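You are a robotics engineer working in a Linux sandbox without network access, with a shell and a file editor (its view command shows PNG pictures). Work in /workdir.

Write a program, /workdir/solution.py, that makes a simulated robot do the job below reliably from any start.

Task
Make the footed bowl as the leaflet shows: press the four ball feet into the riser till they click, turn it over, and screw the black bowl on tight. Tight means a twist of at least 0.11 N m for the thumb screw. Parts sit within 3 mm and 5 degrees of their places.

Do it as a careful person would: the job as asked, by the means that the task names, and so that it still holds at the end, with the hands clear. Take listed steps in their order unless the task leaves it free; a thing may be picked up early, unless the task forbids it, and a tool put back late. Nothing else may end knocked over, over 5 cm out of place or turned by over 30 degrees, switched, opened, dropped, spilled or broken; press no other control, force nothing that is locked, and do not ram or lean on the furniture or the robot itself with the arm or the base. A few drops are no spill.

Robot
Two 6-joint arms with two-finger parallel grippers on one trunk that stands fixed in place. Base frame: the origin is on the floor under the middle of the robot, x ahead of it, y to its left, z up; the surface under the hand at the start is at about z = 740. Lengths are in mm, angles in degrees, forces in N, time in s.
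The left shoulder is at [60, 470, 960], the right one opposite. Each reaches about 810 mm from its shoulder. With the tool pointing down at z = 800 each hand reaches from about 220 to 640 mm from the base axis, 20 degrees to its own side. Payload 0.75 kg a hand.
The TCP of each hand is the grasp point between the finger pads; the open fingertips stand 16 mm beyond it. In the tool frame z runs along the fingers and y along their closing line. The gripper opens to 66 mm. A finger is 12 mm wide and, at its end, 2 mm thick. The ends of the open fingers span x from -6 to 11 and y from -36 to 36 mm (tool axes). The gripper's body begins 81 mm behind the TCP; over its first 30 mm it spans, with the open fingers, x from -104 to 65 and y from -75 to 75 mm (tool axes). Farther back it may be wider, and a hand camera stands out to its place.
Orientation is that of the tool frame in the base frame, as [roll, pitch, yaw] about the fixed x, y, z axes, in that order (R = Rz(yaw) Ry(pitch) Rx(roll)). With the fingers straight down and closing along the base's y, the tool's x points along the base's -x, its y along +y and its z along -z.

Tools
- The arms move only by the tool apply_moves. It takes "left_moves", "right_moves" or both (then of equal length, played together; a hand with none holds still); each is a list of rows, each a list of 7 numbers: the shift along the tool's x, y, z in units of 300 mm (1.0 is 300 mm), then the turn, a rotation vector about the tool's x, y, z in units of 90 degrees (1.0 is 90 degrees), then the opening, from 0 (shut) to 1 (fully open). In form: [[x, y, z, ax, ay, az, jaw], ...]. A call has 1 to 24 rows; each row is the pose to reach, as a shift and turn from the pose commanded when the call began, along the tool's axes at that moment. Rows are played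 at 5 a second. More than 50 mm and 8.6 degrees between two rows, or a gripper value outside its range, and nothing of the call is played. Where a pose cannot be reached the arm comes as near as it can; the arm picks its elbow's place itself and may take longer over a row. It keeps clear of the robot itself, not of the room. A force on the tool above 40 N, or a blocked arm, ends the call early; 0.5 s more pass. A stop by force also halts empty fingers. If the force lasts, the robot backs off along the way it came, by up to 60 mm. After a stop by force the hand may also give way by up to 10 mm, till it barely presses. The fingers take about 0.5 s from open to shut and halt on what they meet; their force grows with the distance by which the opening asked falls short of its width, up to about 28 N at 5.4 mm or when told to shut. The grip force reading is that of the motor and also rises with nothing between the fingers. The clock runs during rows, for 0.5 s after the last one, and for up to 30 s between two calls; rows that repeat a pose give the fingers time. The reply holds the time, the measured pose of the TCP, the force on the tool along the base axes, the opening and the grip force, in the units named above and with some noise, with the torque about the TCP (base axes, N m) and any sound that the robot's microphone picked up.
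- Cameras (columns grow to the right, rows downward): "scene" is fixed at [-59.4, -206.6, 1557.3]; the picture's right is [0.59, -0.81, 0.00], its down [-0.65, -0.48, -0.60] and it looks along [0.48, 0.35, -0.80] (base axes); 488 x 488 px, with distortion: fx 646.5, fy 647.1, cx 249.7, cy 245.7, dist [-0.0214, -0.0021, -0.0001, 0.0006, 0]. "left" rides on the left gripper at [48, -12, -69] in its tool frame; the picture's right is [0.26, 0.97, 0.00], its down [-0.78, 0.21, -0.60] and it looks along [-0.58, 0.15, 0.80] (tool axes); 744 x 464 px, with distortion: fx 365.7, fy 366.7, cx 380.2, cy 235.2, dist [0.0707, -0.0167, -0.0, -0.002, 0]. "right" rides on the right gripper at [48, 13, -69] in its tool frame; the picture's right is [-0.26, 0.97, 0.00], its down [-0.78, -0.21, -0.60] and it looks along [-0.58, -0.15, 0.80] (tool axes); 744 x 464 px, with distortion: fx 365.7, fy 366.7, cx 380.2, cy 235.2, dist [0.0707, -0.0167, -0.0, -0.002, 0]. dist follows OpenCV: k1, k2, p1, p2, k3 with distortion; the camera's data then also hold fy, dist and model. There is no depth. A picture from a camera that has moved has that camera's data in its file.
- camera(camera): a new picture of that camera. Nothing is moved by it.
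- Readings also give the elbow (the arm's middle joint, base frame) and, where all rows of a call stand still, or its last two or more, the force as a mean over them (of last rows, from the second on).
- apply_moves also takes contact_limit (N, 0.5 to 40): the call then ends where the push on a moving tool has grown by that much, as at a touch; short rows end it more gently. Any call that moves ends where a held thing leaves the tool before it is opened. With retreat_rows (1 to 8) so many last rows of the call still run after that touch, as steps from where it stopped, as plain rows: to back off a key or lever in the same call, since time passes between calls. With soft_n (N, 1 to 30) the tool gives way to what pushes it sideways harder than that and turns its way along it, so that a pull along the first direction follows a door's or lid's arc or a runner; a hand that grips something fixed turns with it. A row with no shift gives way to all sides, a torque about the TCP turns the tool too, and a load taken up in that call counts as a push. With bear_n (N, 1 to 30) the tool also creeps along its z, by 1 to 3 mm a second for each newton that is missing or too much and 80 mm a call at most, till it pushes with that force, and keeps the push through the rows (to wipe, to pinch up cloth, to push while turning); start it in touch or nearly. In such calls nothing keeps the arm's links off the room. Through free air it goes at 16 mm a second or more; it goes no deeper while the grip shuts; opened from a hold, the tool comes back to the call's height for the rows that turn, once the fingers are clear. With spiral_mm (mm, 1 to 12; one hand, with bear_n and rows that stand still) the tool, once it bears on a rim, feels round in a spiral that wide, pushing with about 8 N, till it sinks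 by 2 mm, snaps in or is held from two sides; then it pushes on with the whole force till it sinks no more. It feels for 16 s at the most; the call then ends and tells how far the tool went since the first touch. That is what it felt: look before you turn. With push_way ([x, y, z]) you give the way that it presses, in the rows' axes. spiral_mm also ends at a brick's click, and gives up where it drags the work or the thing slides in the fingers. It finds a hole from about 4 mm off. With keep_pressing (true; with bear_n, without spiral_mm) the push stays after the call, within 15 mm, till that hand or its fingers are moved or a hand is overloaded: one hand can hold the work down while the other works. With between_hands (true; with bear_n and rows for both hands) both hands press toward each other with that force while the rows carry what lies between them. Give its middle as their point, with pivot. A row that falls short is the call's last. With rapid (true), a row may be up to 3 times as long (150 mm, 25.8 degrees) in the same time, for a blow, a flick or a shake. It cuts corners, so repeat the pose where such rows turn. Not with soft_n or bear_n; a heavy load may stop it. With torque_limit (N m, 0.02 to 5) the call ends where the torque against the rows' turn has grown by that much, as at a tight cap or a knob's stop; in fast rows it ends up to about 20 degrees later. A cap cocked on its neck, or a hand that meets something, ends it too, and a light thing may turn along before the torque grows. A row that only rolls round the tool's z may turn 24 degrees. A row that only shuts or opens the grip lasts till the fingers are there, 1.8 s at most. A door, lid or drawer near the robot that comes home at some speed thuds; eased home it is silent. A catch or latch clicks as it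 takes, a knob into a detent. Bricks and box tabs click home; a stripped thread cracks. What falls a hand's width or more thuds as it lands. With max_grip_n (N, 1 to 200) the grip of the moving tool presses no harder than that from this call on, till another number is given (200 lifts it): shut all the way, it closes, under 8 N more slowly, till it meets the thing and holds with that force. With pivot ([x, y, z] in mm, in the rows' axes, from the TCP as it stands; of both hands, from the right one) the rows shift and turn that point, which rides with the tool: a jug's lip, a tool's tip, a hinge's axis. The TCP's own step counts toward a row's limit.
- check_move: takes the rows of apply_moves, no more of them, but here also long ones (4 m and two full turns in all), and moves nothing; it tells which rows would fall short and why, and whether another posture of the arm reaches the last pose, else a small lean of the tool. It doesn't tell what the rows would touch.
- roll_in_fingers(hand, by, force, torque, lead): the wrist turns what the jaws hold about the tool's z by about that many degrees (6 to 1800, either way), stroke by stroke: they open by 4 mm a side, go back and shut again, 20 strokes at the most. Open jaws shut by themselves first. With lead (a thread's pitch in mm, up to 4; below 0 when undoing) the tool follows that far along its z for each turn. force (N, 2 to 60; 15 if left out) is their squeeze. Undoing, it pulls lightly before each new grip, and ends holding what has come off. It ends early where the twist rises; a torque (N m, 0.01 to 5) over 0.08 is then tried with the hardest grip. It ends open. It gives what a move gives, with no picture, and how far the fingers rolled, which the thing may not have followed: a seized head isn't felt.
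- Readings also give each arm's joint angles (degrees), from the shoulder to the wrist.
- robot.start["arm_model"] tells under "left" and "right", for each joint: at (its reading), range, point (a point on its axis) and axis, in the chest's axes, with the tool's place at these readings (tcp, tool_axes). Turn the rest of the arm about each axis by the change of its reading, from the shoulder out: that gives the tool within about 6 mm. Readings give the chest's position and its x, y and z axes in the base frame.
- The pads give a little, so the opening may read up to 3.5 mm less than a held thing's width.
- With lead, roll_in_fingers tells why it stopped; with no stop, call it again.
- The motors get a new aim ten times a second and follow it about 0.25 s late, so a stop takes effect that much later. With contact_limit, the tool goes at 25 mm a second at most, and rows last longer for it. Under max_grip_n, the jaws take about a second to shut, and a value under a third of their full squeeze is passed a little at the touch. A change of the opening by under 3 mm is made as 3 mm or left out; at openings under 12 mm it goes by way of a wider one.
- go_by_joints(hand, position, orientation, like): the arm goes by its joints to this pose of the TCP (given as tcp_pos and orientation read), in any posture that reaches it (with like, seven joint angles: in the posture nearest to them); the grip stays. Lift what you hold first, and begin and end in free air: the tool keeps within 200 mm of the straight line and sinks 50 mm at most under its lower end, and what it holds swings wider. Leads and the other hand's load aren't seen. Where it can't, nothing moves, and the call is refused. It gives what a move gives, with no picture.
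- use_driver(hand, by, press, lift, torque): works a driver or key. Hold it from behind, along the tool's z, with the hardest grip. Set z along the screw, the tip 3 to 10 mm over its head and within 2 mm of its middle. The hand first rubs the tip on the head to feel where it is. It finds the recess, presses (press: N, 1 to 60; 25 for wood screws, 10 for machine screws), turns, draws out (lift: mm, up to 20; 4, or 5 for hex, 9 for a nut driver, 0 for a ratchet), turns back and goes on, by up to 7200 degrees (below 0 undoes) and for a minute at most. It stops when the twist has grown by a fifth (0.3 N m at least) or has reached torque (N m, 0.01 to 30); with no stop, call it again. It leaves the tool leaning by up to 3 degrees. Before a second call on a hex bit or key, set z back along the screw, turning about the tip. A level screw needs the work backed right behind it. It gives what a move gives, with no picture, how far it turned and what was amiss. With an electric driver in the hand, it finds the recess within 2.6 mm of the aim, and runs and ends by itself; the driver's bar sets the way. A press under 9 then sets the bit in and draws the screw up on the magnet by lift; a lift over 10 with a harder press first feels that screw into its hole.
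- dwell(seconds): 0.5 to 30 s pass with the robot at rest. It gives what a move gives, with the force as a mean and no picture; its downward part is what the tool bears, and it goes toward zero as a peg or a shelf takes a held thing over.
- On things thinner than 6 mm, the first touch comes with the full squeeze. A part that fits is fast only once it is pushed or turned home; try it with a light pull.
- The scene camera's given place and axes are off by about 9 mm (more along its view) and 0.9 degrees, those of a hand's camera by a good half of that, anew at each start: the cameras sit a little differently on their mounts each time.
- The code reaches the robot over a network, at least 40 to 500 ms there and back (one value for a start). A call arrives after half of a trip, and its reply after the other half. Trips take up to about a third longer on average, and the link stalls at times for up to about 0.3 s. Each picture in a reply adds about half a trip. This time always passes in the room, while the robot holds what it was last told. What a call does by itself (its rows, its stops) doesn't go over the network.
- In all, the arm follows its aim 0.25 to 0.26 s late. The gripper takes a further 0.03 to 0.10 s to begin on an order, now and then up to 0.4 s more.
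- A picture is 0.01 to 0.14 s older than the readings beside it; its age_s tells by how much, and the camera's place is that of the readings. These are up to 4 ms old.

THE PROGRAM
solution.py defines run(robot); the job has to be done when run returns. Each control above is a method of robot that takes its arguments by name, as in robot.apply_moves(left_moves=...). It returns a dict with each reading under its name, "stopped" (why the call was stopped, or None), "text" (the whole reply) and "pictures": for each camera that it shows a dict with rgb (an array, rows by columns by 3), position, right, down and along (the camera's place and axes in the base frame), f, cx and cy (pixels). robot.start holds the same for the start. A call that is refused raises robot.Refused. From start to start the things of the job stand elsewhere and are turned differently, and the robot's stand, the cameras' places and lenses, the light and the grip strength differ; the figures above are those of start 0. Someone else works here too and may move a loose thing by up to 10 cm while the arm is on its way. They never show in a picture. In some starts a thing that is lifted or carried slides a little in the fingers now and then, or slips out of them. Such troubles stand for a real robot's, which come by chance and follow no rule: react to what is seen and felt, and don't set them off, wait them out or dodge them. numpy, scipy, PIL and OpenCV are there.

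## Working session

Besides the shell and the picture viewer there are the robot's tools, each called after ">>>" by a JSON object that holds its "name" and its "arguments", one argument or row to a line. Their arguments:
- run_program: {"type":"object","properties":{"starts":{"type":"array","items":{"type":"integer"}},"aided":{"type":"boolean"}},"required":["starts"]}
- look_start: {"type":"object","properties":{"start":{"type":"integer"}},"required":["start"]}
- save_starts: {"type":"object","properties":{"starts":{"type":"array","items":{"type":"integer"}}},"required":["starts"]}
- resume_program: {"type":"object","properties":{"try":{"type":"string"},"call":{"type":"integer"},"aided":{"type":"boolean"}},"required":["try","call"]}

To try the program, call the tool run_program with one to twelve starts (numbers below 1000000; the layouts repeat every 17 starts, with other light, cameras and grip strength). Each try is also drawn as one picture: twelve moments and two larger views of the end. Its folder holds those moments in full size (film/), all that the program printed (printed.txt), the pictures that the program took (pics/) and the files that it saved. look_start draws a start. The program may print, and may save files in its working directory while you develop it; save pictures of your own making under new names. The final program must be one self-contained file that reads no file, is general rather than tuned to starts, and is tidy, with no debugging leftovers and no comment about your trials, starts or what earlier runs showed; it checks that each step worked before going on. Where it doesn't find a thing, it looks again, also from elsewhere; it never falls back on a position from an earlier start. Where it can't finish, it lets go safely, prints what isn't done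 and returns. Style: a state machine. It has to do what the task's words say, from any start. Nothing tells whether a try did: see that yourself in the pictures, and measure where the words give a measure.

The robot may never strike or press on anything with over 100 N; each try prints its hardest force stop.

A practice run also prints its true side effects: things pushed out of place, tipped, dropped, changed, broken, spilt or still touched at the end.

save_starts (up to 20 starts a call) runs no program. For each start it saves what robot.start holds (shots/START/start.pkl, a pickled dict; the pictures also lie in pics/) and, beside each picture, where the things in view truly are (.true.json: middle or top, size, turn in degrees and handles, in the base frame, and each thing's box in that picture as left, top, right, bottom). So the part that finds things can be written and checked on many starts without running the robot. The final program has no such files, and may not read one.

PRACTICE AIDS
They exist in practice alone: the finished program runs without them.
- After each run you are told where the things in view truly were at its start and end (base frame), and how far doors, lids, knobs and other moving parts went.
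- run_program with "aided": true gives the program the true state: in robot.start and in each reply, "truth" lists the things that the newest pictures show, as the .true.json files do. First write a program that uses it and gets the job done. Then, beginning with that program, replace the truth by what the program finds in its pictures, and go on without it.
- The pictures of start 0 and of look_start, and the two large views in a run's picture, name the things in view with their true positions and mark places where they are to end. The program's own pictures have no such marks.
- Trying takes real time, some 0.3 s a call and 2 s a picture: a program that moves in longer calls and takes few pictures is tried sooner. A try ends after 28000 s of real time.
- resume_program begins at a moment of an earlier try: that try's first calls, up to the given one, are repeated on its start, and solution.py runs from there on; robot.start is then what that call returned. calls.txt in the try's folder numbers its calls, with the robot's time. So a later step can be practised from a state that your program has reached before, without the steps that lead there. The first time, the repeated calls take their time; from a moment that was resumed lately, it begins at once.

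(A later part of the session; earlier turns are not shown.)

```bash
cd /workdir; sed -n 330,720p parts/60_job.py
```

```text
            raise Setback("a foot is not where it was")
        return view.on_level(view.project(centre), self.room.floor(centre) + BALL_R)

    def take_foot(self):
        """Pick up the next loose foot, to fit it if it lies well and else to lay it anew."""
        if not self.feet:
            raise Setback("no loose foot was seen")
        index = min(range(len(self.feet)), key=lambda k: span(self.feet[k], SHOULDER["left"])
                    + 500 * sum(span(self.feet[k], place) < 20 for place in self.mishaps))
        centre, name = self.feet[index], ("foot", index)
        self.mishaps.append(centre)
        arm = self.left if span(centre, SHOULDER["left"]) < max(span(centre, SHOULDER["right"]), 620) else self.right
        sights = []
        for _ in range(2):
            view = self.look_at(arm, centre, 165, unlike=sights[0][0] if sights else None)
            centre = self.sight_foot(view, centre)
            sights.append((view, centre))
        way, score = find_pin(sights, resting_ways())
        self.room.things[name] = (centre, BALL_R + 1, centre[2] + BALL_R)
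        self.room.clear_round(centre, BALL_R + 4)
        self.room.clear_round(centre + 17 * way, PIN_R + 5)
        reach = self.fitting_grasp(centre, way, [name]) if centre[2] > MAT_Z + BALL_R - 1 else None
        fitting = reach is not None
        arm, reach = (self.left, reach) if fitting else self.carrying_grasp(centre, way, [name])
        print("foot", centre, "tilt %.0f heading %.0f score %.1f" % (angle_between(way, -UP), bearing(way), score), arm.side, "fit" if fitting else "carry", "lean %.0f gap %.1f cost %.1f" % (angle_between(reach.axes[:, 2], -UP), reach.gap, reach.cost))  #dev
        self.grasp_foot(arm, reach, centre, way)
        self.mishaps.pop()
        self.note_feet(self.feet[:index] + self.feet[index + 1:])
        if fitting and self.measure_pin(arm.look()):
            return State.FIT_FOOT
        return State.LAY_FOOT

    def grasp_foot(self, arm, reach, centre, way):
        arm.opening = 40
        self.travel(arm, reach.standoff, opening=40)
        centre = self.sight_foot(arm.look(), centre)
        axes = reach.axes
        arm.glide(centre - axes @ (BALL_GRIP + [0, 0, 18]), axes, 12)
        centre = self.sight_foot(arm.look(), centre)
        self.close_in(arm, axes, BALL_GRIP, centre)
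        self.grasp(Hold(arm, "foot", BALL_GRIP, way @ arm.pose()[1]), 20, 25.5)
        view = arm.look()
        tcp, axes = view.tool
        seen = fit_ball(view, centre)
        if seen is not None:
            self.held.centre = (view.on_level(view.project(seen), centre[2]) - tcp) @ axes
        print("   held at", self.held.centre, arm.width, seen is not None)  #dev
        arm.shift(50 * UP)

    def grasp(self, hold, least, most):
        hold.arm.shut_on(hold.name, least, most)
        self.held, hold.width, hold.home = hold, hold.arm.width, hold.arm.q

    def close_in(self, arm, axes, point, target):
        """Bring a point of the tool exactly to a place near by."""
        arm.glide(target - axes @ point, axes, 8)
        goal = arm.goal
        for _ in range(2):
            miss = target - arm.where(point)
            if length(miss) < 1.2:
                break
            tcp, now = arm.pose()
            goal = goal + 0.8 * (arm.line_to((tcp + miss, now))[-1] - arm.q)
            arm.step(goal)

    def measure_pin(self, view, pale=True):
        """See how the held foot's pin points; true if it can be fitted so."""
        held = self.held
        tcp, axes = view.tool
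        seen = fit_ball(view, tcp + axes @ held.centre)
        if seen is None:
            return False
        ways = np.array([axes @ rot_x(side) @ rot_y(lean) @ UP for lean in range(15, 75, 3) for side in range(-21, 22, 3)])
        way, score = find_pin([(view, seen)], ways, pale)
        held.centre = (view.pos + unit(seen - view.pos) * length(tcp + axes @ held.centre - view.pos) - tcp) @ axes
        if score > 0.5:
            held.way = way @ axes
        print("   in hand", held.centre, (seen - tcp) @ axes, "alpha %.1f side %.1f score %.1f" % (angle_between(held.way, UP), np.degrees(np.arcsin(held.way[1])), score))  #dev
        return score > 0.5 and angle_between(held.way, UP) < 61 and abs(held.way[1]) < 0.2

    def laying_choices(self, heading):
        """Choices of the tool's axes with which the held foot's pin points along a heading, best nearly at rest."""
        pin = self.held.way
        side = unit(np.cross(pin, np.cross([0, 1.0, 0], pin)))
        in_hand = np.array([np.cross(side, pin), side, pin])
        choices = [(rot_z(heading) @ rot_y(180 - tilt) @ rot_z(roll + half) @ in_hand, (tilt - 74) / 12 + abs(roll) / 50)
                   for tilt in (74, 84, 96, 110, 125) for roll in (-25, 0, 25) for half in (0, 180)]
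        return [(axes, cost + lean / 60) for axes, cost in choices if (lean := angle_between(axes[:, 2], -UP)) < 47]

    def lay_foot(self):
        """Lay the held foot on a free part of the mat so that the left hand can take it for fitting."""
        room, held = self.room, self.held
        arm, here = held.arm, held.arm.where(held.centre)
        spots = room.cells[::12, ::12].reshape(-1, 3) + BALL_R * UP
        spots = spots[(room.inside_mat(spots) > 30) & (room.to_things(spots - 20 * UP) > 42) & room.within_work(spots)]
        costs = (span(spots, here) / 300 + np.maximum(span(spots, SHOULDER["left"]) - 530, 0) / 40
                 + np.maximum(span(spots, SHOULDER[arm.side]) - 560, 0) / 50
                 + sum(1.0 * (span(spots, place) < 40) for place in self.laid))
        best = None
        for cost, spot in sorted(zip(costs, spots), key=lambda o: o[0])[:40]:
            if best and cost > best[0] - 1:
                break
            headings = bearing(spot - SHOULDER["left"]) + np.arange(-90, 91, 15)
            grasps = [self.fitting_grasp(spot, rot_z(heading) @ rot_y(100) @ UP) for heading in headings]
            choices = [(axes, extra + max(grasp.cost for grasp in grasps[k:k + 3]) / 3)
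                       for k, heading in enumerate(headings[1:-1]) if all(grasps[k:k + 3])
                       for axes, extra in self.laying_choices(heading)]
            reach = best_reach(room, arm, spot, held.centre, choices, rise=45, opening=36)
            if reach and (not best or cost + reach.cost < best[0]):
                best = cost + reach.cost, spot, reach
        if best is None:
            raise Setback("no free place for a foot")
        _, spot, reach = best
        print("   lay at", spot, "cost %.1f lean %.0f tilt %.0f heading %.0f" % (best[0], angle_between(reach.axes[:, 2], -UP), angle_between(reach.axes @ held.way, -UP), bearing(reach.axes @ held.way)))  #dev
        self.travel(arm, reach.standoff, 25.0)
        self.notice_bowl(arm.look())
        self.close_in(arm, reach.axes, held.centre, spot + 0.5 * UP)
        self.let_go(36)
        self.note_feet(self.feet + [spot])
        self.laid.append(spot)
        return State.TAKE_FOOT

    def let_go(self, opening, back=45.0):
        """Open the holding hand and draw it back along its fingers."""
        arm, self.held = self.held.arm, None
        arm.grip(opening, 3)
        arm.shift(-back * arm.pose()[1][:, 2])

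    def fit_foot(self):
        """Set the held foot's pin into an empty socket and press it till it clicks."""
        room, held = self.room, self.held
        arm, options = held.arm, []
        for socket in socket_places(self.riser, self.heading)[~self.filled]:
            reach = best_reach(room, arm, socket + SEATED * UP, held.centre, held.upright(10),
                               rise=25, back=35, opening=32, skip=["riser"])
            if reach:
                options.append((reach.cost - span(socket, SHOULDER[arm.side]) / 20, socket, reach))
        if not options:
            raise Setback("no socket can be reached with this foot")
        _, socket, reach = min(options, key=lambda o: o[0])
        self.travel(arm, reach.standoff, 25.0)
        socket, axes = fit_hole(arm.look(), socket, SOCKET_R), reach.axes
        print("   socket", socket, "gap %.1f cost %.1f" % (reach.gap, reach.cost))  #dev
        if socket is None:
            raise Setback("the socket is not where it was")
        arm.clicked = False
        for attempt in range(6):
            arm.glide(socket + 14 * UP - axes @ held.tip, axes, 6)
            view = arm.look()
            seen = fit_hole(view, socket, SOCKET_R)
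            socket = socket if seen is None else seen
            if attempt:
                self.measure_pin(view, pale=False)
                axes = swing(axes @ held.way, -UP) @ axes
            arm.glide(socket + 9 * UP - axes @ held.tip, axes, 6)
            tip = Feeler(arm, axes, held.tip)
            if tip.feel_in(socket + 1.5 * (attempt > 1) * level(90.0 * attempt), 6.5):
                break
            arm.shift(10 * UP, 6)
        else:
            raise Setback("the socket was not found")
        self.press_home(arm, tip.goal_for(at_height(socket, tip.place()[2] - 1)), held.centre)
        if arm.clicked:
            self.clicked.append(socket)
        self.let_go(34)
        self.laid = []
        return State.CHECK_RISER

    @staticmethod
    def press_home(arm, goal, point):
        """Press down harder and harder till a click is heard, and ease off."""
        for push in range(6, 55, 3):
            if arm.clicked or arm.reading("wrist_force")[2] > 29:
                break
            arm.step(goal, push, point)
        print("   pushed", push, arm.clicked, arm.reading("wrist_force"), arm.where(point))  #dev
        arm.step(goal)

    def press_feet(self):
        """Press with the fingertips on the feet that were not heard to click."""
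        arm = self.left
        for k in np.flatnonzero(self.filled):
            socket = socket_places(self.riser, self.heading)[k]
            if any(span(socket, place) < 15 for place in self.clicked):
                continue
            choices = [(axes, lean / 10) for axes, lean in LEVEL_GRIPS if lean < 30]
            ball = socket + SEATED * UP
            reach = best_reach(self.room, arm, ball, BALL_PRESS, choices, rise=30, opening=12, skip=[("fitted", k)])
            if reach is None:
                raise Setback("a foot cannot be reached to press it")
            arm.opening = 12
            self.travel(arm, reach.standoff, opening=12)
            self.close_in(arm, reach.axes, BALL_PRESS, ball + 4 * UP)
            self.close_in(arm, reach.axes, BALL_PRESS, ball + UP)
            arm.clicked = False
            self.press_home(arm, arm.goal, BALL_PRESS)
            arm.shift(30 * UP)
        self.clicked = list(socket_places(self.riser, self.heading)[self.filled])
        return State.CHECK_RISER

    # ---- turning the riser over

    @staticmethod
    def ball_poses(place, heading, keys):
        """Tool poses that hold a ball at (distance ahead, height, lean) keys."""
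        return [(at_height(place, MAT_Z + height) + ahead * level(heading) - tool_axes(heading, lean) @ BALL_GRIP,
                 tool_axes(heading, lean)) for ahead, height, lean in keys]

    def landings(self):
        """Free places for the turned riser with their costs, the best first: both hands are to work there."""
        room = self.room
        spots = level_grid(at_height(self.riser, MAT_Z + 5), 180, 20.0)
        space = room.to_things(spots - 60 * UP, RISER_PARTS)
        costs = (span(spots, self.riser) / 150 + np.maximum(span(spots, SHOULDER["left"]) - 490, 0) / 25
                 + np.maximum(95 - space, 0) / 15 + np.maximum(115 - room.to_leaflet(spots), 0) / 15)
        if "screw" in room.things and span(room.things["screw"][0], SHOULDER["left"]) > 640:
            costs += np.maximum(span(spots, SHOULDER["right"]) - 630, 0) / 20
        free = (space > RISER_R + 12) & (room.inside_mat(spots) > RISER_R + 20)
        return sorted(zip(costs[free], spots[free]), key=lambda o: o[0])

    def tipping_ways(self, arm, place):
        """The (cost, heading, first posture) of the ways in which an arm can tip the riser onto a place."""
        room, ways = self.room, []
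        for heading in range(-180, 180, 15):
            track = place + np.outer([30, 75], level(heading))
            if (room.to_things(track - 15 * UP, RISER_PARTS) < [RISER_R + 5, 35]).any() or room.inside_mat(track[1]) < 25:
                continue
            poses = self.ball_poses(place, heading, TIP_ONTO_RIM + TIP_OVER + TIP_DOWN + SLIP_OUT)
            lowest = [q for q in arm.cal.postures(*poses[-3]) if room.gap(arm, q, 34, RISER_PARTS) > 2]
            for first in arm.cal.postures(*poses[0]) if lowest else []:
                path = line_path(arm, first, *poses)
                gap = min(room.gap(arm, q, 34, RISER_PARTS) for q in path) if path else 0
                if gap > 2:
                    ways.append((max(strain(q) for q in path) + 2 * max(1 - gap / 8, 0), heading, first))
        return sorted(ways, key=lambda way: way[0])

    def lifting_way(self, arm, place, heading, first):
        """The best ball to lift the riser by: cost, ball, its grasp, and the poses on to where the tipping begins."""
        best = None
        for k, socket in enumerate(socket_places(self.riser, self.heading)):
            outward, ball = self.heading + 90 * k, socket + SEATED * UP
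            swerve = (heading - outward + 180) % 360 - 180
            for lean in (-25, -12, 0, 12):
                reach = best_reach(self.room, arm, ball, BALL_GRIP, [(tool_axes(outward, lean), (lean + 25) / 30)],
                                   back=45, opening=36, skip=["riser", ("fitted", k)])
                if reach is None:
                    continue
                start, end = ball - 25 * level(outward), place + TIP_ONTO_RIM[0][0] * level(heading)
                poses = self.ball_poses(start, outward, [(12, 80, lean), (0, 122, max(lean, 0))])
                for share in np.linspace(0.2, 1, 5):
                    poses += self.ball_poses(start + share * (end - start), outward + share * swerve,
                                             [(0, 122, share * TIP_ONTO_RIM[0][2])])
                path = line_path(arm, reach.standoff, (ball - reach.axes @ BALL_GRIP, reach.axes), *poses)
                if path and np.abs(path[-1] - first).max() < 20:
                    cost = reach.cost + max(strain(q) for q in path) + abs(swerve) / 90
                    if not best or cost < best[0]:
                        best = cost, ball, reach, poses
        return best

    def turn_over(self):
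        """Lift the riser by a ball, stand it on its rim, and tip it over onto its feet."""
        arm, best = self.left, None
        for cost, place in self.landings()[:40]:
            if best and cost > best[0] - 1.5:
                break
            for extra, heading, first in self.tipping_ways(arm, place)[:3]:
                lift = self.lifting_way(arm, place, heading, first)
                if lift and (not best or cost + extra + lift[0] < best[0]):
                    best = cost + extra + lift[0], place, heading, *lift[1:]
        if best is None:
            raise Setback("no room to turn the riser over")
        _, place, heading, ball, reach, poses = best
        print("   tip onto", place, heading, "cost %.1f" % best[0], "ball", ball, "lean %.0f" % angle_between(reach.axes[:, 2], -UP))  #dev
        arm.opening = 36
        self.travel(arm, reach.standoff, opening=36)
        view = arm.look()
        seen = fit_ball(view, ball)
        if seen is None:
            raise Setback("the riser is not where it was")
        ball = view.on_level(view.project(seen), ball[2])
        arm.glide(ball - reach.axes @ (BALL_GRIP + [0, 0, 15]), reach.axes, 10)
        self.close_in(arm, reach.axes, BALL_GRIP, ball)
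        self.grasp(Hold(arm, "riser", BALL_GRIP, UP), 20, 25.5)
        self.tipped = True
        self.probe(arm, "gripped")  #dev
        arm.follow(arm.line_to(*poses), 10)
        self.probe(arm, "hanging")  #dev
        arm.follow(arm.line_to(*self.ball_poses(place, heading, TIP_ONTO_RIM)), 6)
        self.probe(arm, "on rim")  #dev
        arm.follow(arm.line_to(*self.ball_poses(place, heading, TIP_OVER)), 6, push=3.0)
        self.probe(arm, "over")  #dev
        arm.follow(arm.line_to(*self.ball_poses(place, heading, TIP_DOWN)), 6)
        self.probe(arm, "down")  #dev
        self.held = None
        arm.grip(34, 3)
        self.probe(arm, "open")  #dev
        arm.follow(arm.line_to(*self.ball_poses(place, heading, SLIP_OUT)), 6)
        self.probe(arm, "out")  #dev
        self.turned = True
        self.note_riser(at_height(place, STANDING_TOP))
        return State.CHECK_TOP

    def check_top(self):
        """See that the riser stands on its feet, and measure it."""
        view = self.look_at(self.left, self.riser, 225)
        top = fit_riser(view, self.riser, 45.0)
        if top is None or balls_on(view, top - 11 * UP):
            raise Setback("the riser does not stand on its feet")
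        self.note_riser(top)
        print("top", top, fit_hole(view, top - 2 * UP, 3.0))  #dev
        return State.TAKE_BOWL

    # ---- the bowl

    def sight_bowl(self):
        """The middle of the bowl's rim and its axis, from two sides; also sees whether the screw is in it."""
        if "bowl" not in self.room.things:
            raise Setback("the bowl was not seen")
        views = [self.look_at(self.left, self.room.things["bowl"][0], 215)]
        views.append(self.look_at(self.left, self.room.things["bowl"][0], 215, unlike=views[0]))
        rim, axis, share = fit_bowl(views, self.room.things["bowl"][0], UP, 14.0, 15.0)
        print("bowl", rim, axis * 57.3, share * 100)  #dev
        if share < 0.5:
            raise Setback("the bowl is not where it was")
        self.screw_in = self.bowl_on and any(has_ball(view, rim - (BOWL_FLOOR - 18) * axis) for view in views)
        holes = [(view, find_bowl_hole(view, rim - BOWL_FLOOR * axis, axis, 5.0)) for view in views]
        holes = [(view, view.project(hole)) for view, hole in holes if hole is not None and not self.screw_in]
        if holes:
            rim, axis, _ = fit_bowl(views, rim, axis, 4.0, 5.0, more=lambda top, way: np.tile(np.concatenate(
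                [view.project(top - BOWL_FLOOR * way) - pixel for view, pixel in holes]), 4))
        print("    ", rim, axis * 57.3, len(holes), self.screw_in)  #dev
        self.note_bowl(rim)
        return rim, axis

    def take_bowl(self):
        """Pick the bowl up by its wall."""
        arm, best = self.left, None
        rim, axis = self.sight_bowl()
        for lean in (0, 10, 20, 30):
            grasp = rot_y(WALL_SLOPE) @ tool_axes(90, lean)
            hold = Hold(arm, "bowl", WALL_GRIP - WALL_SPOT @ grasp, -UP @ grasp)
            choices = [(swing(UP, axis) @ rot_z(heading) @ grasp, abs(lean - 10) / 25) for heading in range(0, 360, 15)]
            reach = best_reach(self.room, arm, rim, hold.centre, choices, back=50, margin=20, opening=28, skip=["bowl"])
            onward = reach and self.seating_reach(hold)
            if onward and (not best or reach.cost + onward.cost < best[0]):
                best = reach.cost + onward.cost, reach, hold
        if best is None:
            raise Setback("the bowl stands where the hand cannot take it")
        _, reach, hold = best
        print("   grasp cost %.1f" % best[0], reach.axes[:, 2], hold.centre)  #dev
        arm.opening = 28
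        self.travel(arm, reach.standoff, opening=28)
        rim, _, share = fit_bowl([arm.look()], rim, axis, 6.0, 1.0)
        print("   again", rim, share * 100)  #dev
        if share < 0.4:
            raise Setback("the bowl is not where it was")
        arm.glide(rim - reach.axes @ (hold.centre + [0, 0, 20]), reach.axes, 10)
        self.close_in(arm, reach.axes, hold.centre, rim)
        self.grasp(hold, 0.5, 9)
        self.bowl_on = False
        del self.room.things["bowl"]
        tcp, axes = arm.pose()
        arm.glide(tcp + 70 * UP, swing(axes @ hold.way, -UP) @ axes, 8)
        return State.SET_BOWL

    def seating_reach(self, hold):
        return best_reach(self.room, hold.arm, self.riser, hold.tip, hold.upright(15), rise=40, margin=20,
                          opening=28, skip=["riser", "bowl"], load=hold.load)

    def measure_bowl(self):
        """See how the bowl sits in the hand."""
        held = self.held
        view = held.arm.look()
        tcp, axes = view.tool
        rim, axis, share = fit_held_bowl(view, tcp + axes @ held.centre, -axes @ held.way, tcp + axes @ WALL_GRIP)
        print("   in hand", (rim - tcp) @ axes, -axis @ axes * 57.3, share * 100, "was", held.centre, held.way * 57.3, held.arm.width)  #dev
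        if share < 0.4:
            raise Setback("the bowl was not made out in the hand")
        held.centre, held.way = (rim - tcp) @ axes, -axis @ axes

    def sight_riser_past_bowl(self):
        held = self.held
        arm = held.arm
        reach = best_reach(self.room, arm, self.riser, arm.cal.mount + 225 * PAST_BOWL, held.upright(15),
                           margin=20, opening=28, load=held.load)
        if reach is None:
            raise Setback("no place to look at the riser from")
        self.travel(arm, reach.standoff, 15.0)
        top = fit_riser(arm.look(), self.riser, 15.0)
        print("   riser", top, "was", self.riser)  #dev
        if top is None:
```

```bash
cd /workdir; sed -n 720,1000p parts/60_job.py; cat dev/tail.py; cat dev/tr.sh; cat dev/show.py; cat dev/ed.py
```

```text
        if top is None:
            raise Setback("the riser is not where it was")
        self.note_riser(top)

    def set_bowl(self):
        """Dip one edge of the held bowl's foot into the riser's seat, and draw it along to the seat's wall."""
        held = self.held
        arm = held.arm
        self.measure_bowl()
        self.sight_riser_past_bowl()
        reach = self.seating_reach(held)
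        if reach is None:
            raise Setback("the bowl cannot be brought to the riser")
        self.travel(arm, reach.standoff, 15.0)
        axes = reach.axes
        draw = level(bearing(axes @ (WALL_GRIP - held.centre)))
        for height in (22, 8):
            self.measure_bowl()
            axes = swing(axes @ held.way, -UP - 0.08 * draw) @ axes
            self.close_in(arm, axes, held.tip, self.riser + height * UP - 3.5 * draw)
        for height, along in ((-1.5, -3.5), (-2.5, 0), (-2.5, 2.5)):
            arm.glide(self.riser + height * UP + along * draw - axes @ held.tip, axes, 3)
        self.probe(arm, "down", ("black bowl", "round riser"), held.tip)  #dev
        self.let_go(26)
        self.bowl_on = True
        self.note_bowl(at_height(self.riser, BOWL_ON_RISER))
        return State.CHECK_BOWL

    def check_bowl(self):
        """See that the bowl sits level in the seat."""
        rim, axis = self.sight_bowl()
        if rim[2] < BOWL_ON_RISER - 15:
            raise Setback("the bowl is not on the riser")
        if not self.screw_in and angle_between(axis, UP) > 2.6 + 0.3 * self.retakes:
            self.retakes += 1
            return State.TAKE_BOWL
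        offset = at_height(self.riser - rim, 0)
        self.insert_offset = 0.6 * unit(offset) * min(length(offset), 2.5)
        self.note_riser(at_height(rim, STANDING_TOP))
        return State.TIGHTEN if self.screw_in else State.TAKE_SCREW

    # ---- the screw

    def screw_reach(self, hold):
        return best_reach(self.room, hold.arm, at_height(self.riser, SCREW_SET - SCREW_H), hold.tip, hold.upright(15),
                          rise=60, margin=20, opening=36, skip=["riser", "bowl"])

    @staticmethod
    def sight_head(arm, top, slack, height_slack):
        """The middle of the top of the upright screw's head."""
        top, _, share = fit_head(arm.look(), top, UP, np.array([slack, slack, height_slack]), 0.1)
        print("   head", top, share * 100)  #dev
        if share < 0.35:
            raise Setback("the screw is not where it was")
        return top

    def take_screw(self):
        """Draw the thumb screw out of its holder by its head."""
        if "screw" not in self.room.things:
            raise Setback("the screw was not seen")
        top, best = self.room.things["screw"][0], None
        for arm in (self.left, self.right):
            for lean in (24, 32):
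                hold = Hold(arm, "screw", HEAD_GRIP, -UP @ tool_axes(0, lean))
                choices = [(tool_axes(heading, lean), lean / 16) for heading in range(0, 360, 15)]
                reach = best_reach(self.room, arm, top - HEAD_H / 2 * UP, HEAD_GRIP, choices, rise=35, back=20,
                                   opening=44, skip=["screw"])
                onward = reach and self.screw_reach(hold)
                if onward and (not best or reach.cost + onward.cost < best[0]):
                    best = reach.cost + onward.cost, reach, hold
        if best is None:
            raise Setback("the screw stands where no hand can take it")
        _, reach, hold = best
        arm = hold.arm
        print("screw", arm.side, "cost %.1f" % best[0], hold.way)  #dev
        arm.opening = 44
        self.travel(arm, reach.standoff, opening=44)
        for height, slack in ((16, 10.0), (0, 4.0)):
            top = self.sight_head(arm, top, slack, 0.3)
            self.close_in(arm, reach.axes, HEAD_GRIP, top + (height - HEAD_H / 2) * UP)
        self.grasp(hold, 21, 27.5)
        del self.room.things["screw"]
        arm.shift(16 * UP, 4)
        arm.shift(35 * UP)
        return State.SET_SCREW

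    def measure_screw(self, view):
        """See how the screw sits in the hand."""
        held = self.held
        tcp, axes = view.tool
        top, axis, share = fit_head(view, tcp + axes @ (held.centre - HEAD_H / 2 * held.way), -axes @ held.way, 3.0, 3.0)
        if share > 0.4:
            held.centre, held.way = (top - HEAD_H / 2 * axis - tcp) @ axes, -axis @ axes
        print("   in hand", held.centre, held.way * 57.3, held.tip, share * 100)  #dev

    def set_screw(self):
        """Put the screw through the bowl's floor and stand it in the riser's thread."""
        held = self.held
        arm, reach = held.arm, self.screw_reach(held)
        if reach is None:
            raise Setback("the screw cannot be brought to the bowl")
        self.travel(arm, reach.standoff, 25.0)
        view = arm.look()
        rim, _, share = fit_bowl([view], at_height(self.riser, BOWL_ON_RISER), UP, np.array([8.0, 8.0, 0.5]), 0.3)
        print("   rim", rim, share * 100)  #dev
        if share < 0.4:
            raise Setback("the bowl is not where it was")
        mouth, axes = at_height(rim, BOWL_ON_RISER - BOWL_FLOOR), reach.axes
        self.measure_screw(view)
        for attempt in range(5):
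            for height, slack in ((26, 5.0), (15, 2.5)):
                axes = swing(axes @ held.way, -UP) @ axes
                arm.glide(mouth + height * UP - axes @ held.tip, axes, 8)
                view = arm.look()
                self.measure_screw(view)
                seen = find_bowl_hole(view, mouth, UP, slack)
                print("   hole", seen)  #dev
                mouth = mouth if seen is None else seen
            tip = Feeler(arm, axes, held.tip)
            if tip.feel_in(mouth + 1.2 * (attempt > 1) * level(120.0 * attempt), 3.0):
                break
            arm.shift(10 * UP, 6)
        else:
            raise Setback("the bowl's hole was not found")
        for step in range(6):
            tip.circle(mouth + self.insert_offset - 5 * UP, step)
            print("      ", tip.place() - mouth)  #dev
        tip.aim(at_height(mouth + self.insert_offset, tip.place()[2]))
        self.probe(arm, "set", ("thumb screw", "black bowl", "round riser"), held.tip)  #dev
        self.held, self.screw_in = None, True
        arm.grip(40, 3)
        arm.shift(70 * UP)
        return State.TIGHTEN

    def over_screw(self, top):
        """Bring a hand straight over the screw with its wrist wound back; gives the arm and its own friction."""
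        options = [(strain(q * [1, 1, 1, 1, 1, 0]) + abs(q[5] + 157 * HANDED[arm.side]) / 5 + (arm is self.right), arm, q)
                   for arm in (self.left, self.right) for heading in range(0, 360, 5)
                   if arm.cal.postures(top - 12 * UP, tool_axes(heading))
                   for q in arm.cal.postures(top + 50 * UP, tool_axes(heading)) if abs(q[3]) < 90]
        if not options:
            raise Setback("no hand reaches straight over the screw")
        _, arm, q = min(options, key=lambda o: o[0])
        arm.opening = 44
        self.travel(arm, q, opening=44)
        return arm, np.mean([arm.twist(5.5, rest=1) for _ in range(4)])

    @staticmethod
    def stroke(arm, idle):
        """Turn the held head on by a stroke, or till it is tight; gives the angle and the last twist."""
        turned, twists = 0.0, [0.0] * 3
        while turned < STROKE and np.mean(twists[-3:]) < TIGHT_TWIST:
            by = min(15.0 if twists[-1] > 0.1 else 45.0, STROKE - turned)
            twists.append(arm.twist(by, rest=1) - idle)
            turned += by
        print("   stroke", turned, "idle %.3f" % idle, *("%.2f" % t for t in twists[3:]), arm.reading("wrist_force"), arm.width)  #dev
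        return turned, np.mean(twists[-3:])

    def tighten(self):
        """Turn the screw stroke by stroke, pressing down so that the riser does not turn along."""
        top = at_height(self.riser, SCREW_SET - SCREW_TRAVEL / 2)
        arm, idle = self.over_screw(top)
        axes = tool_axes(bearing(-arm.pose()[1][:, 0]))
        top = self.sight_head(arm, top, 7.0, 2.0)
        self.close_in(arm, axes, TWIST_GRIP, top + 13 * UP)
        push, heights = 15.0, []
        while not self.tight:
            top = self.sight_head(arm, top, 4.0, 1.0)
            heights.append(top[2])
            if len(heights) > 16:
                raise Setback("the screw does not go in")
            self.close_in(arm, axes, TWIST_GRIP, top - HEAD_H / 2 * UP)
            arm.shut_on("screw", 21, 27.5)
            if len(heights) % 4 == 0 and heights[-4] - heights[-1] < 0.8 and top[2] > SCREW_SET - 2:
                head = Feeler(arm, axes, TWIST_GRIP)
                for step in range(10):
                    head.circle(top - HEAD_H / 2 * UP, step)
            for share in (0.5, 1.0):
                arm.step(arm.goal, share * push, TWIST_GRIP)
            turned, twist = self.stroke(arm, idle)
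            self.probe(arm, "turned", ("thumb screw", "round riser"), TWIST_GRIP)  #dev
            arm.step(arm.goal)
            arm.grip(40, 2)
            self.tight = twist >= (TIGHT_TWIST if push < 25 else 0.13)
            if not self.tight:
                push = min(push + 5 * (twist > 0.08), 25.0)
                for _ in range(2):
                    arm.twist(-turned / 2)
        arm.shift(70 * UP)
        self.note_riser(at_height(top, STANDING_TOP))
        self.note_bowl(at_height(top, BOWL_ON_RISER))
        return State.FINISH

    def finish(self):
        """See that the bowl stands level with the screw in it, and take the hands away."""
        rim, axis = self.sight_bowl()
        if not self.screw_in or angle_between(axis, UP) > 5:
            self.tight = False
            raise Setback("the bowl is not screwed on")
        self.park(self.left)
        self.park(self.right)
        return State.DONE

    # ---- setbacks

    def withdraw(self, arm):
        """Take a hand up out of the work, with what it still holds."""
        if arm.astray:
            arm.resync()
        held = self.held if self.held and self.held.arm is arm else None
        if held and held.name == "riser" and arm.width > held.width / 2:
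            arm.shift(min(MAT_Z + 92 - arm.where(BALL_GRIP)[2], 0) * UP, 6)
        if held and (arm.width < held.width / 2 or held.name == "riser"):
            self.held = held = None
        tcp, axes = arm.pose()
        if tcp[2] < BOWL_ON_RISER + 20:
            if not held:
                arm.grip(max(arm.opening, min(arm.width + 12, FULL_OPEN)), 3)
            ways = [UP, -axes[:, 2]] if held or self.bowl_on else [unit(UP - axes[:, 2]), UP, -axes[:, 2]]
            paths = [path for way in ways if (path := line_path(arm, arm.q, (tcp + 55 * way, axes)))]
            if paths:
                arm.follow(paths[0], 15.0)

    def put_down(self):
        """Lay a held foot on the mat; put anything else back where it was taken from."""
        held = self.held
        if held.name == "foot":
            self.lay_foot()
            return
        arm = held.arm
        tcp, axes = arm.cal.tool(held.home)
        self.travel(arm, (line_path(arm, held.home, (tcp + 60 * UP, axes)) or [held.home])[-1], 15.0)
        self.close_in(arm, axes, np.zeros(3), tcp + 15 * UP)
        arm.glide(tcp, axes, 4)
        self.let_go(held.width + 18)

    def recover(self):
        """Get the hands clear, put down what they hold, and look afresh."""
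        for arm in (self.left, self.right):
            self.withdraw(arm)
        if self.held:
            self.put_down()
        return State.SURVEY

    def give_up(self):
        for step in (self.recover, lambda: self.park(self.left), lambda: self.park(self.right)):
            self.attempt(step)
        steps = {"the four feet pressed into the riser": len(self.clicked) >= 4 or self.turned,
                 "the riser turned over": self.turned, "the bowl set on the riser": self.bowl_on,
                 "the screw tightened": self.tight}
        print("Not done: " + (", ".join(step for step, done in steps.items() if not done) or "the last check"))

    def attempt(self, step):
        """What a step returns, or None after a setback."""
        try:
            return step()
        except (Setback, self.robot.Refused, ValueError, cv2.error) as trouble:
            if not isinstance(trouble, Setback): print(traceback.format_exc())  #dev
            print("Setback in %s: %s" % (step.__name__, trouble))
            self.setbacks += 1
            return None

    def run(self):
        state = State.SURVEY
        for _ in range(120):
            self.entering(state)  #dev
            state = self.attempt(getattr(self, state.name.lower())) or State.RECOVER
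            if state is State.DONE:
                print("Done: the footed bowl is made.")
                return
            if self.setbacks >= 12:
                break
        self.give_up()


def run(robot):
    Job(robot).run()
import sys; sys.path.insert(0,'/workdir/dev')
from harness import Logged, snap, unsnap
import traceback, time, builtins
np.set_printoptions(precision=1,suppress=True,linewidth=200)
RESUME=None; STOP=None; _trace=open('trace.txt','w'); _brief=[]
def print(*a):
    builtins.print(*a,file=_trace,flush=True); s=' '.join(map(str,a))
    if s.startswith(('Setback','Not done','Traceback','Done','!')): _brief.append(s[-700:] if s.startswith('Trace') else s[:130])
_look=Arm.look
def look(arm):
    v=_look(arm); w=copy.copy(v); w.rgb=v.rgb.astype(np.uint8); del w.soft, w.light
    f=sys._getframe(1); tag=f.f_code.co_name+'<'+f.f_back.f_code.co_name
    arm.robot.note('view',dict(tag=tag,side=arm.side,v=w.__dict__,truth=arm.robot.truth,width=arm.width,n=arm.robot.n,frame=arm.cal.frame(arm.cal.x),fits=(arm.cal.grid_fits,arm.cal.finger_fits))); return v
Arm.look=look
class Halt(Exception): pass
def entering(job,state):
    n=job.robot.n; print('--',state.name,'#%d'%n,'t%.0f'%job.robot.t); snap('%03d_%s.state'%(n,state.name),job,globals())
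    if state.name==STOP: raise Halt
def probe(job,arm,tag,names=('round riser',),point=None):
    if job.robot.start.get('truth') is None: return
    arm.look(); p,R=arm.pose()
    print('   .',tag,'#%d'%job.robot.n,p+R@(BALL_GRIP if point is None else point),'F',arm.reading('wrist_force'),'w',arm.width,[(t['centre'],t['tilt'],t['yaw']) for t in job.robot.truth if t['name'] in names])
Job.entering=entering; Job.probe=probe
def run(robot):
    robot=Logged(robot)
    if RESUME:
        job=unsnap('/workdir/runs/'+RESUME+'.state',globals(),robot); robot.n=int(RESUME.split('/')[1].split('_')[0])
        fresh=Job.__new__(Job)
        first=State[RESUME.split('/')[1].split('_',1)[1]]
        def once(): del job.survey; return first
        if 'EXPERIMENT' not in globals(): job.survey=once
        Job.entering=lambda j,s: None if 'survey' in j.__dict__ else entering(j,s)
    else: job=Job(robot)
    try: EXPERIMENT(job) if 'EXPERIMENT' in globals() else job.run()
    except Halt: pass
    except Exception: print(traceback.format_exc())
    builtins.print('\n'.join(_brief[-6:]))
#!/bin/bash
# usage: tr.sh run [from-pattern] [max lines]
sed -n "/${2:-.}/,\$p" /workdir/runs/$1/trace.txt | grep -vE 'held at|socket \[|   \. |^gold|views|in after|pushed|^       \[' | cut -c1-150 | sed -E 's/([0-9]\.[0-9]{2})[0-9]+/\1/g; s/ +/ /g' | awk '/^-- /{printf "%s ",$2$3; next}{print}' | head -${3:-60}
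import sys; sys.path.insert(0,'/workdir/dev')
from harness import *
import cv2, numpy as np
# usage: show.py cols scale run:tagpart:slice ...
cols,sc=int(sys.argv[1]),float(sys.argv[2]); ims=[]
for a in sys.argv[3:]:
    run,tag,*sl=a.split(':'); vs=views(run,lambda k:tag in k["tag"])
    if sl: vs=vs[slice(*[int(x) if x else None for x in sl])] if len(sl)>1 else [vs[int(x)] for x in sl[0].split(',')]
    for v in vs:
        im=np.ascontiguousarray(v.rgb.astype(np.uint8)); cv2.putText(im,'%s #%d %s'%(run[4:],v.info['n'],v.tag),(5,455),0,.7,(255,0,255),2); ims.append(im)
sheet('/workdir/tmp/a.png',ims,cols,sc)
P='/workdir/parts/'
def sub(f,a,b):
    s=open(P+f).read(); assert s.count(a)==1,(f,a[:60],s.count(a)); open(P+f,'w').write(s.replace(a,b))
def func(f,name,new):
    """replace a function or method by name (new='' deletes)"""
    import re
    L=open(P+f).read().split('\n'); idx=[i for i,l in enumerate(L) if re.match(r'\s*def %s\('%name,l)]; assert len(idx)==1,(f,name,idx)
    i=idx[0]; ind=len(L[i])-len(L[i].lstrip()); j=i+1
    while j<len(L) and (not L[j].strip() or len(L[j])-len(L[j].lstrip())>ind): j+=1
    while not L[j-1].strip(): j-=1
    if not new:
        while j<len(L) and not L[j].strip(): j+=1
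    L[i:j]=new.strip('\n').split('\n') if new else []
    open(P+f,'w').write('\n'.join(L))
```

```bash
cd /workdir; cat tmp/q.py; cat dev/harness.py; cat dev/build.py; ls runs | tail -8
```

```text
import sys; sys.path.insert(0,'/workdir/dev')
from harness import *
import numpy as np, core, cv2, pickle, time
from core import *
np.set_printoptions(precision=1,suppress=True,linewidth=220)
D=pickle.load(open('tmp/D.pkl','rb')); ims=[]
core.GAIN=float(sys.argv[1]); core.BOWL_WALL=float(sys.argv[2])
def mk(d):
    v=View.__new__(View); v.__dict__.update(d); v.rgb=v.raw.astype(np.float32); v.soft=cv2.GaussianBlur(v.rgb,(0,0),1.0); return v
way=unit([9.7,-16.8,54]); rim=np.array([8.5,55.3,40.5])-25*way; E=[]; t0=time.time()
for run,d,m,t in D[::2]:
    v=mk(d); tcp,ax=v.tool
    r=fit_held_bowl(v,rim,way)
    if r is None: print(run,d['info']['n'],None); continue
    e=r[0]+25*r[1]-(m-tcp)@ax; E.append([*e,angle_between(ax@r[1],-UP)-t])
    if len(sys.argv)>3 or length(e)>3.5: print(run[9:],d['info']['n'],e,r[1]*57.3,'%.0f %d'%(angle_between(ax@r[1],-UP),t))
    if (run[9:],d['info']['n']) in (('20',331),('22',548),('28',499),('33',785),('33',789),('33',816),('33',818),('33',822),('28',503),('22',551)):
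        im=np.clip(255*(v.rgb/255)**.6,0,255).astype(np.uint8)
        for R in (68,68-core.BOWL_WALL):
          for p in v.project(turned_points(tcp+ax@r[0],-ax@r[1],[(R,0)],150)): cv2.circle(im,tuple(p.round().astype(int)),1,(255,0,0),-1)
        ims.append(im[:330,340:])
print(np.mean(E,0),np.std(E,0),(time.time()-t0)/len(E))
sheet('tmp/a.png',ims,3,1)
import pickle, time
class Logged:
    """wraps the robot, logs every call"""
    def __init__(s,robot):
        s._r=robot; s.start=robot.start; s.Refused=robot.Refused; s.f=open('log.pkl','wb'); s.n=0; s.truth=robot.start.get('truth'); s.t=0
        pickle.dump(('start',{},robot.start),s.f)
    def note(s,kind,obj): pickle.dump(('note:'+kind,obj,None),s.f); s.f.flush()
    def __getattr__(s,name):
        f=getattr(s._r,name)
        def g(**k):
            s.n+=1
            try: r=f(**k)
            except s.Refused as e:
                pickle.dump((name,k,{'refused':str(e)}),s.f); print('REFUSED',name,e); raise
            if r.get('truth'): s.truth=r['truth']
            s.t=r.get('time',s.t)
            pickle.dump((name,k,{a:b for a,b in r.items() if a!='pictures'}),s.f); s.f.flush(); return r
        return g
    def thing(s,n): return [t for t in s.truth if t['name']==n]
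def load(run):
    with open(f'/workdir/runs/{run}/log.pkl','rb') as f:
        while True:
            try: yield pickle.load(f)
            except (EOFError,pickle.UnpicklingError): return
def views(run,keep=lambda k:True):
    import numpy as np, cv2, core, functools
    class V(core.View):
        rgb=functools.cached_property(lambda v:v.raw.astype(np.float32))
        soft=functools.cached_property(lambda v:cv2.GaussianBlur(v.rgb,(0,0),1.0))
        light=functools.cached_property(lambda v:cv2.GaussianBlur(255*(v.rgb/255)**2.2,(0,0),1.0))
    out=[]
    for name,k,r in load(run):
        if name=='note:view' and keep(k):
            v=V.__new__(V); d=k.pop('v'); v.raw=d.pop('rgb'); v.__dict__.update(d)
            v.tag=k['tag']; v.side=k['side']; v.truth=k['truth']; v.info=k; out.append(v)
    return out
def sheet(path,ims,cols,sc=1.0):
    import numpy as np, cv2
    ims=[cv2.resize(np.clip(i if i.ndim==3 else np.dstack([i]*3),0,255).astype(np.uint8),None,fx=sc,fy=sc,interpolation=cv2.INTER_AREA if sc<1 else cv2.INTER_CUBIC) for i in ims]
    h=max(i.shape[0] for i in ims);w=max(i.shape[1] for i in ims)
    ims=[np.pad(i,((0,h-i.shape[0]+1),(0,w-i.shape[1]+1),(0,0))) for i in ims]
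    while len(ims)%cols: ims.append(np.zeros_like(ims[0]))
    cv2.imwrite(path,np.vstack([np.hstack(ims[i:i+cols]) for i in range(0,len(ims),cols)])[...,::-1])
def snap(path,obj,G):
    class P(pickle.Pickler):
        def persistent_id(s,o):
            if isinstance(o,Logged): return ('robot',)
            if isinstance(o,type) and G.get(o.__name__) is o and o.__module__ in('<run_path>','core'): return ('class',o.__name__)
    with open(path,'wb') as f: P(f).dump(obj)
def unsnap(path,G,robot):
    class U(pickle.Unpickler):
        def persistent_load(s,p): return robot if p[0]=='robot' else G[p[1]]
    with open(path,'rb') as f: return U(f).load()
def joint_log(run,side='left',aimed=None):
    """per apply_moves: n, q, command, torque, reply"""
    import numpy as np, core
    from core import Arm, linkage, joints_at, jacobian, turn
    L=list(load(run)); st=L[0][2]
    class R: start=st
    rd=dict(st); a=Arm(R,side,rd); c=a.aimed if aimed is None else aimed; n=0; out=[]
    for name,k,r in L[1:]:
        if name.startswith('note'): continue
        n+=1
        if name!='apply_moves' or side+'_moves' not in k or 'refused' in r: continue
        p,Rm=linkage(side,c)[:2]
        for row in k[side+'_moves']:
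            c=joints_at(side,p+Rm@np.array(row[:3])*300,Rm@turn(np.array(row[3:6])*90),c)
        rd.update(r); q=a.q; J=jacobian(side,q)
        F=np.array(r.get(side+'_mean force',r[side+'_wrist_force'])); M=np.array(r[side+'_moment'])
        tau=np.degrees(J[:3].T@np.array(r[side+'_wrist_force']))/1000+J[3:].T@M
        out.append(dict(n=n,q=q,c=c,tau=tau,sag=a.sag(q),F=F,r=r,k=k))
    return out
def scatter(X,Y,W=None,title='',size=300,line=False):
    import numpy as np, cv2
    X=np.array(X,float);Y=np.array(Y,float); im=np.full((size,size,3),255,np.uint8)
    f=lambda v,A:(v-A.min())/max(np.ptp(A),1e-9)*(size-50)+35
    for A,h in ((X,0),(Y,1)):
        st=10**np.floor(np.log10(max(np.ptp(A),1e-9))); st*=0.2 if np.ptp(A)/st<1.6 else 0.5 if np.ptp(A)/st<4 else 1
        for t in np.arange(np.ceil(A.min()/st),np.floor(A.max()/st)+1)*st:
            p=int(f(t,A))
            if h: cv2.line(im,(30,size-p),(size,size-p),(220,)*3); cv2.putText(im,'%g'%round(t,4),(0,size-p),0,.35,(0,0,0))
            else: cv2.line(im,(p,0),(p,size-25),(220,)*3); cv2.putText(im,'%g'%round(t,4),(p-8,size-10),0,.35,(0,0,0))
    P=[(int(f(x,X)),size-int(f(y,Y))) for x,y in zip(X,Y)]
    for i,p in enumerate(P):
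        w=0 if W is None else W[i]; cv2.circle(im,p,2 if line else 3,(int(255*max(w,0)),int(160*(1-abs(w))),int(255*max(-w,0))),-1)
        if line and i: cv2.line(im,P[i-1],p,(120,)*3)
    cv2.putText(im,title,(40,12),0,.45,(0,0,0)); return im
import glob,sys,re
src=''.join(open(f).read() for f in sorted(glob.glob('/workdir/parts/*.py'))).rstrip()+'\n'
open('/workdir/dev/core.py','w').write(src)
if len(sys.argv)>1:
    if sys.argv[1]=='final':
        src=''.join(l for l in src.splitlines(True) if not l.rstrip().endswith('#dev'))
    else:
        src+='\n\n'+open('/workdir/dev/tail.py').read()+'\n'+'\n'.join(sys.argv[2:])+'\n'
    open('/workdir/solution.py','w').write(src)
023_start0
025_start0
026_start0
027_start0
028_start20
028_start22
028_start28
028_start33
```

```bash
cd /workdir; dev/tr.sh 028_start33 TAKE_BOWL 90
```

```text
TAKE_BOWL#768 bowl [464.6 287.1 797.1] [ 0.5 -0.7 57.3] 98.92
 [464.6 287.2 797.1] [ 0.4 -0.3 57.3] 2 False
 grasp cost 0.2 [ 0.2 0.2 -1. ] [ 5. 65.4 12.8]
 again [463.9 287.6 798.5] 100.0
SET_BOWL#780  in hand [ 8.4 62.4 23.5] [ 7.1 -12.6 55.5] 68.42 was [ 5. 65.4 12.8] [ 9.7 -12.9 55. ] 2.8
 riser [323.8 76.6 790.1] was [323.8 73.5 790.1]
 in hand [ 9.1 62. 23.6] [ 7. -12.8 55.4] 68.42 was [ 8.4 62.4 23.5] [ 7.1 -12.6 55.5] 2.8
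 in hand [ 2. 61.2 24.1] [ 15.6 -11.8 53.9] 45.45 was [ 9.1 62. 23.6] [ 7. -12.8 55.4] 2.8
CHECK_BOWL#796 bowl [319.6 76.1 837.9] [ 5.4 -1.8 57. ] 96.73
 [319.5 76.2 837.9] [ 5.1 -1.6 57. ] 2 False
TAKE_BOWL#801 bowl [319.5 76.7 837.6] [ 4.9 -1. 57.1] 89.06
 [319.5 76.7 837.6] [ 4.8 -0.8 57.1] 2 False
 grasp cost 0.2 [ 0.1 0.2 -1. ] [ 5. 65.4 12.8]
 again [316.1 76.3 839.8] 86.27
SET_BOWL#813  in hand [-0.5 62.8 25.9] [ 7. -10.8 55.8] 61.90 was [ 5. 65.4 12.8] [ 9.7 -12.9 55. ] 2.8
 riser [321.2 73.5 790.1] was [323.8 76.6 790.1]
 in hand [-1. 60.7 31.6] [ 7.5 -12.8 55.3] 70.83 was [-0.5 62.8 25.9] [ 7. -10.8 55.8] 2.1
 in hand [-0.2 60.9 31.7] [ 6.4 -13.1 55.4] 62.5 was [-1. 60.7 31.6] [ 7.5 -12.8 55.3] 2.1
Setback in set_bowl: a pose is out of the arm's reach
RECOVER#830 SURVEY#831 bowl [315. 75. 837.1] 0.94
CHECK_BOWL#852 bowl [321.1 71.7 837.9] [ 4.4 2. 57.1] 93.61
 [321.1 71.7 837.9] [ 4.3 1.9 57.1] 2 False
TAKE_BOWL#858 bowl [321. 72.1 837.6] [ 3.7 2.7 57.1] 95.31
 [321. 72.1 837.5] [ 3.7 2.6 57.1] 2 False
 grasp cost 0.1 [ 0.2 0.1 -1. ] [ 5. 65.4 12.8]
 again [316.7 71.7 840.1] 81.25
SET_BOWL#871  in hand [ 5.9 63.8 19.4] [ 2.8 -18.6 54.1] 30.0 was [ 5. 65.4 12.8] [ 9.7 -12.9 55. ] 2.4
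Setback in set_bowl: the bowl was not made out in the hand
RECOVER#872 SURVEY#879 bowl [325. 65. 837.1] 0.94
CHECK_BOWL#900 bowl [323. 67.1 837.9] [ 3.6 3.2 57.1] 89.58
 [323. 67.1 837.9] [ 3.5 3.3 57.1] 2 False
TAKE_BOWL#906 bowl [322.9 67.5 837.7] [ 3. 4. 57.1] 95.83
 [322.9 67.5 837.7] [ 2.9 3.9 57.1] 2 False
 grasp cost 0.1 [ 0.2 0.1 -1. ] [ 5. 65.4 12.8]
 again [319.3 67.1 839.6] 85.71
SET_BOWL#919  in hand [ 1. 62.4 26.4] [ 6.5 -11.9 55.7] 70.0 was [ 5. 65.4 12.8] [ 9.7 -12.9 55. ] 2.1
 riser [323.3 70.4 790.1] was [325. 65. 790.1]
 in hand [ 3.9 61.8 35.8] [ 7.4 -13.8 55.1] 68.0 was [ 1. 62.4 26.4] [ 6.5 -11.9 55.7] 1.8
 in hand [ 4.5 61.9 36.3] [ 6.5 -14. 55.2] 57.69 was [ 3.9 61.8 35.8] [ 7.4 -13.8 55.1] 1.8
Setback in set_bowl: a pose is out of the arm's reach
RECOVER#935 SURVEY#936 bowl [320. 70. 837.1] 0.98
CHECK_BOWL#958 bowl [321.7 67.5 838.1] [ 5.8 1.3 57. ] 90.57
 [321.7 67.5 838.1] [ 5.7 1.4 57. ] 2 False
TAKE_BOWL#964 bowl [321.6 67.9 837.8] [ 5.2 2.1 57. ] 91.66
 [321.6 68. 837.8] [ 5. 2.3 57. ] 2 False
 grasp cost 0.1 [ 0.1 0.1 -1. ] [ 5. 65.4 12.8]
 again [321.5 68.2 838.5] 86.27
SET_BOWL#977  in hand [ 7.3 62.4 23. ] [ 6.1 -12.4 55.6] 83.33 was [ 5. 65.4 12.8] [ 9.7 -12.9 55. ] 2.1
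 riser [323.3 70.1 790.1] was [320. 70. 790.1]
 in hand [ 7.9 62.1 23.1] [ 5.6 -12.4 55.7] 72.22 was [ 7.3 62.4 23. ] [ 6.1 -12.4 55.6] 2.1
 in hand [ 8.1 62.4 23.2] [ 5.4 -12.5 55.7] 72.22 was [ 7.9 62.1 23.1] [ 5.6 -12.4 55.7] 2.1
CHECK_BOWL#994 bowl [320.7 66.3 837.9] [ 4.6 2.4 57.1] 83.87
 [320.7 66.4 837.8] [ 4.5 2.6 57.1] 2 False
TAKE_BOWL#999 bowl [321. 66.6 837.9] [ 4.7 3. 57. ] 94.79
 [321. 66.6 837.9] [ 4.7 3.1 57. ] 2 False
 grasp cost 0.1 [ 0.1 0.1 -1. ] [ 5. 65.4 12.8]
 again [317.2 66.6 840. ] 82.0
SET_BOWL#1011  in hand [ 7.2 62.1 23.3] [ 4.7 -12.8 55.6] 83.33 was [ 5. 65.4 12.8] [ 9.7 -12.9 55. ] 2.1
 riser [322.4 70.4 790.1] was [323.3 70.1 790.1]
 in hand [ 7.2 61.9 23.4] [ 5. -12.9 55.6] 72.22 was [ 7.2 62.1 23.3] [ 4.7 -12.8 55.6] 2.1
 in hand [ 8.1 62.3 24.2] [ 3.6 -12.8 55.7] 83.33 was [ 7.2 61.9 23.4] [ 5. -12.9 55.6] 2.1
Setback in set_bowl: a pose is out of the arm's reach
RECOVER#1027 SURVEY#1029 bowl [320. 70. 837.1] 0.94
CHECK_BOWL#1050 bowl [320.8 67.4 838. ] [ 5. 1.6 57.1] 90.05
 [320.8 67.5 837.9] [ 4.8 1.7 57.1] 2 False
TAKE_BOWL#1056 bowl [320.7 67.8 837.7] [ 4.2 2.3 57.1] 93.22
 [320.7 67.8 837.7] [ 4.1 2.3 57.1] 2 False
 grasp cost 0.1 [ 0.2 0.1 -1. ] [ 5. 65.4 12.8]
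 again [315.5 67.6 841. ] 89.58
SET_BOWL#1069  in hand [10.4 64.4 19.1] [ -1.9 -18.5 54.2] 44.44 was [ 5. 65.4 12.8] [ 9.7 -12.9 55. ] 2.1
 riser [322.2 69.3 790.1] was [320. 70. 790.1]
 in hand [ 4.3 62.7 23.3] [ 3.1 -13.4 55.6] 72.22 was [10.4 64.4 19.1] [ -1.9 -18.5 54.2] 2.1
 in hand [ 4. 62.4 23.5] [ 3.5 -12.9 55.7] 72.22 was [ 4.3 62.7 23.3] [ 3.1 -13.4 55.6] 2.1
CHECK_BOWL#1087 bowl [318.5 67.7 837.7] [ 5.7 1. 57. ] 80.52
 [318.5 67.8 837.7] [ 5.6 1.2 57. ] 2 False
TAKE_BOWL#1092 bowl [318.7 67.9 837.9] [ 5.7 1.1 57. ] 98.95
 [318.7 67.9 837.9] [ 5.7 1.3 57. ] 2 False
 grasp cost 0.1 [ 0.2 0.1 -1. ] [ 5. 65.4 12.8]
 again [315.2 68.9 839.9] 83.33
SET_BOWL#1104  in hand [ 6.8 62.3 23.1] [ 5.2 -12.7 55.6] 77.77 was [ 5. 65.4 12.8] [ 9.7 -12.9 55. ] 2.8
 riser [321.1 71. 790.1] was [322.2 69.3 790.1]
 in hand [ 7.8 62. 22.8] [ 4.4 -13.2 55.6] 73.68 was [ 6.8 62.3 23.1] [ 5.2 -12.7 55.6] 2.8
 in hand [ 7.5 62.3 23.6] [ 4.4 -12.9 55.6] 63.15 was [ 7.8 62. 22.8] [ 4.4 -13.2 55.6] 2.8
CHECK_BOWL#1122 bowl [319. 68.2 837.5] [ 4.5 1.5 57.1] 84.94
 [319. 68.2 837.5] [ 4.4 1.6 57.1] 2 False
TAKE_BOWL#1127 bowl [319.3 68.2 837.7] [ 4.8 1.5 57.1] 99.47
 [319.3 68.2 837.7] [ 4.8 1.4 57.1] 2 False
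 grasp cost 0.1 [ 0.2 0.1 -1. ] [ 5. 65.4 12.8]
 again [314.4 69.5 840.7] 87.23
SET_BOWL#1140  in hand [ 6.5 62. 24.8] [ 5.7 -12.8 55.6] 80.0 was [ 5. 65.4 12.8] [ 9.7 -12.9 55. ] 2.1
```

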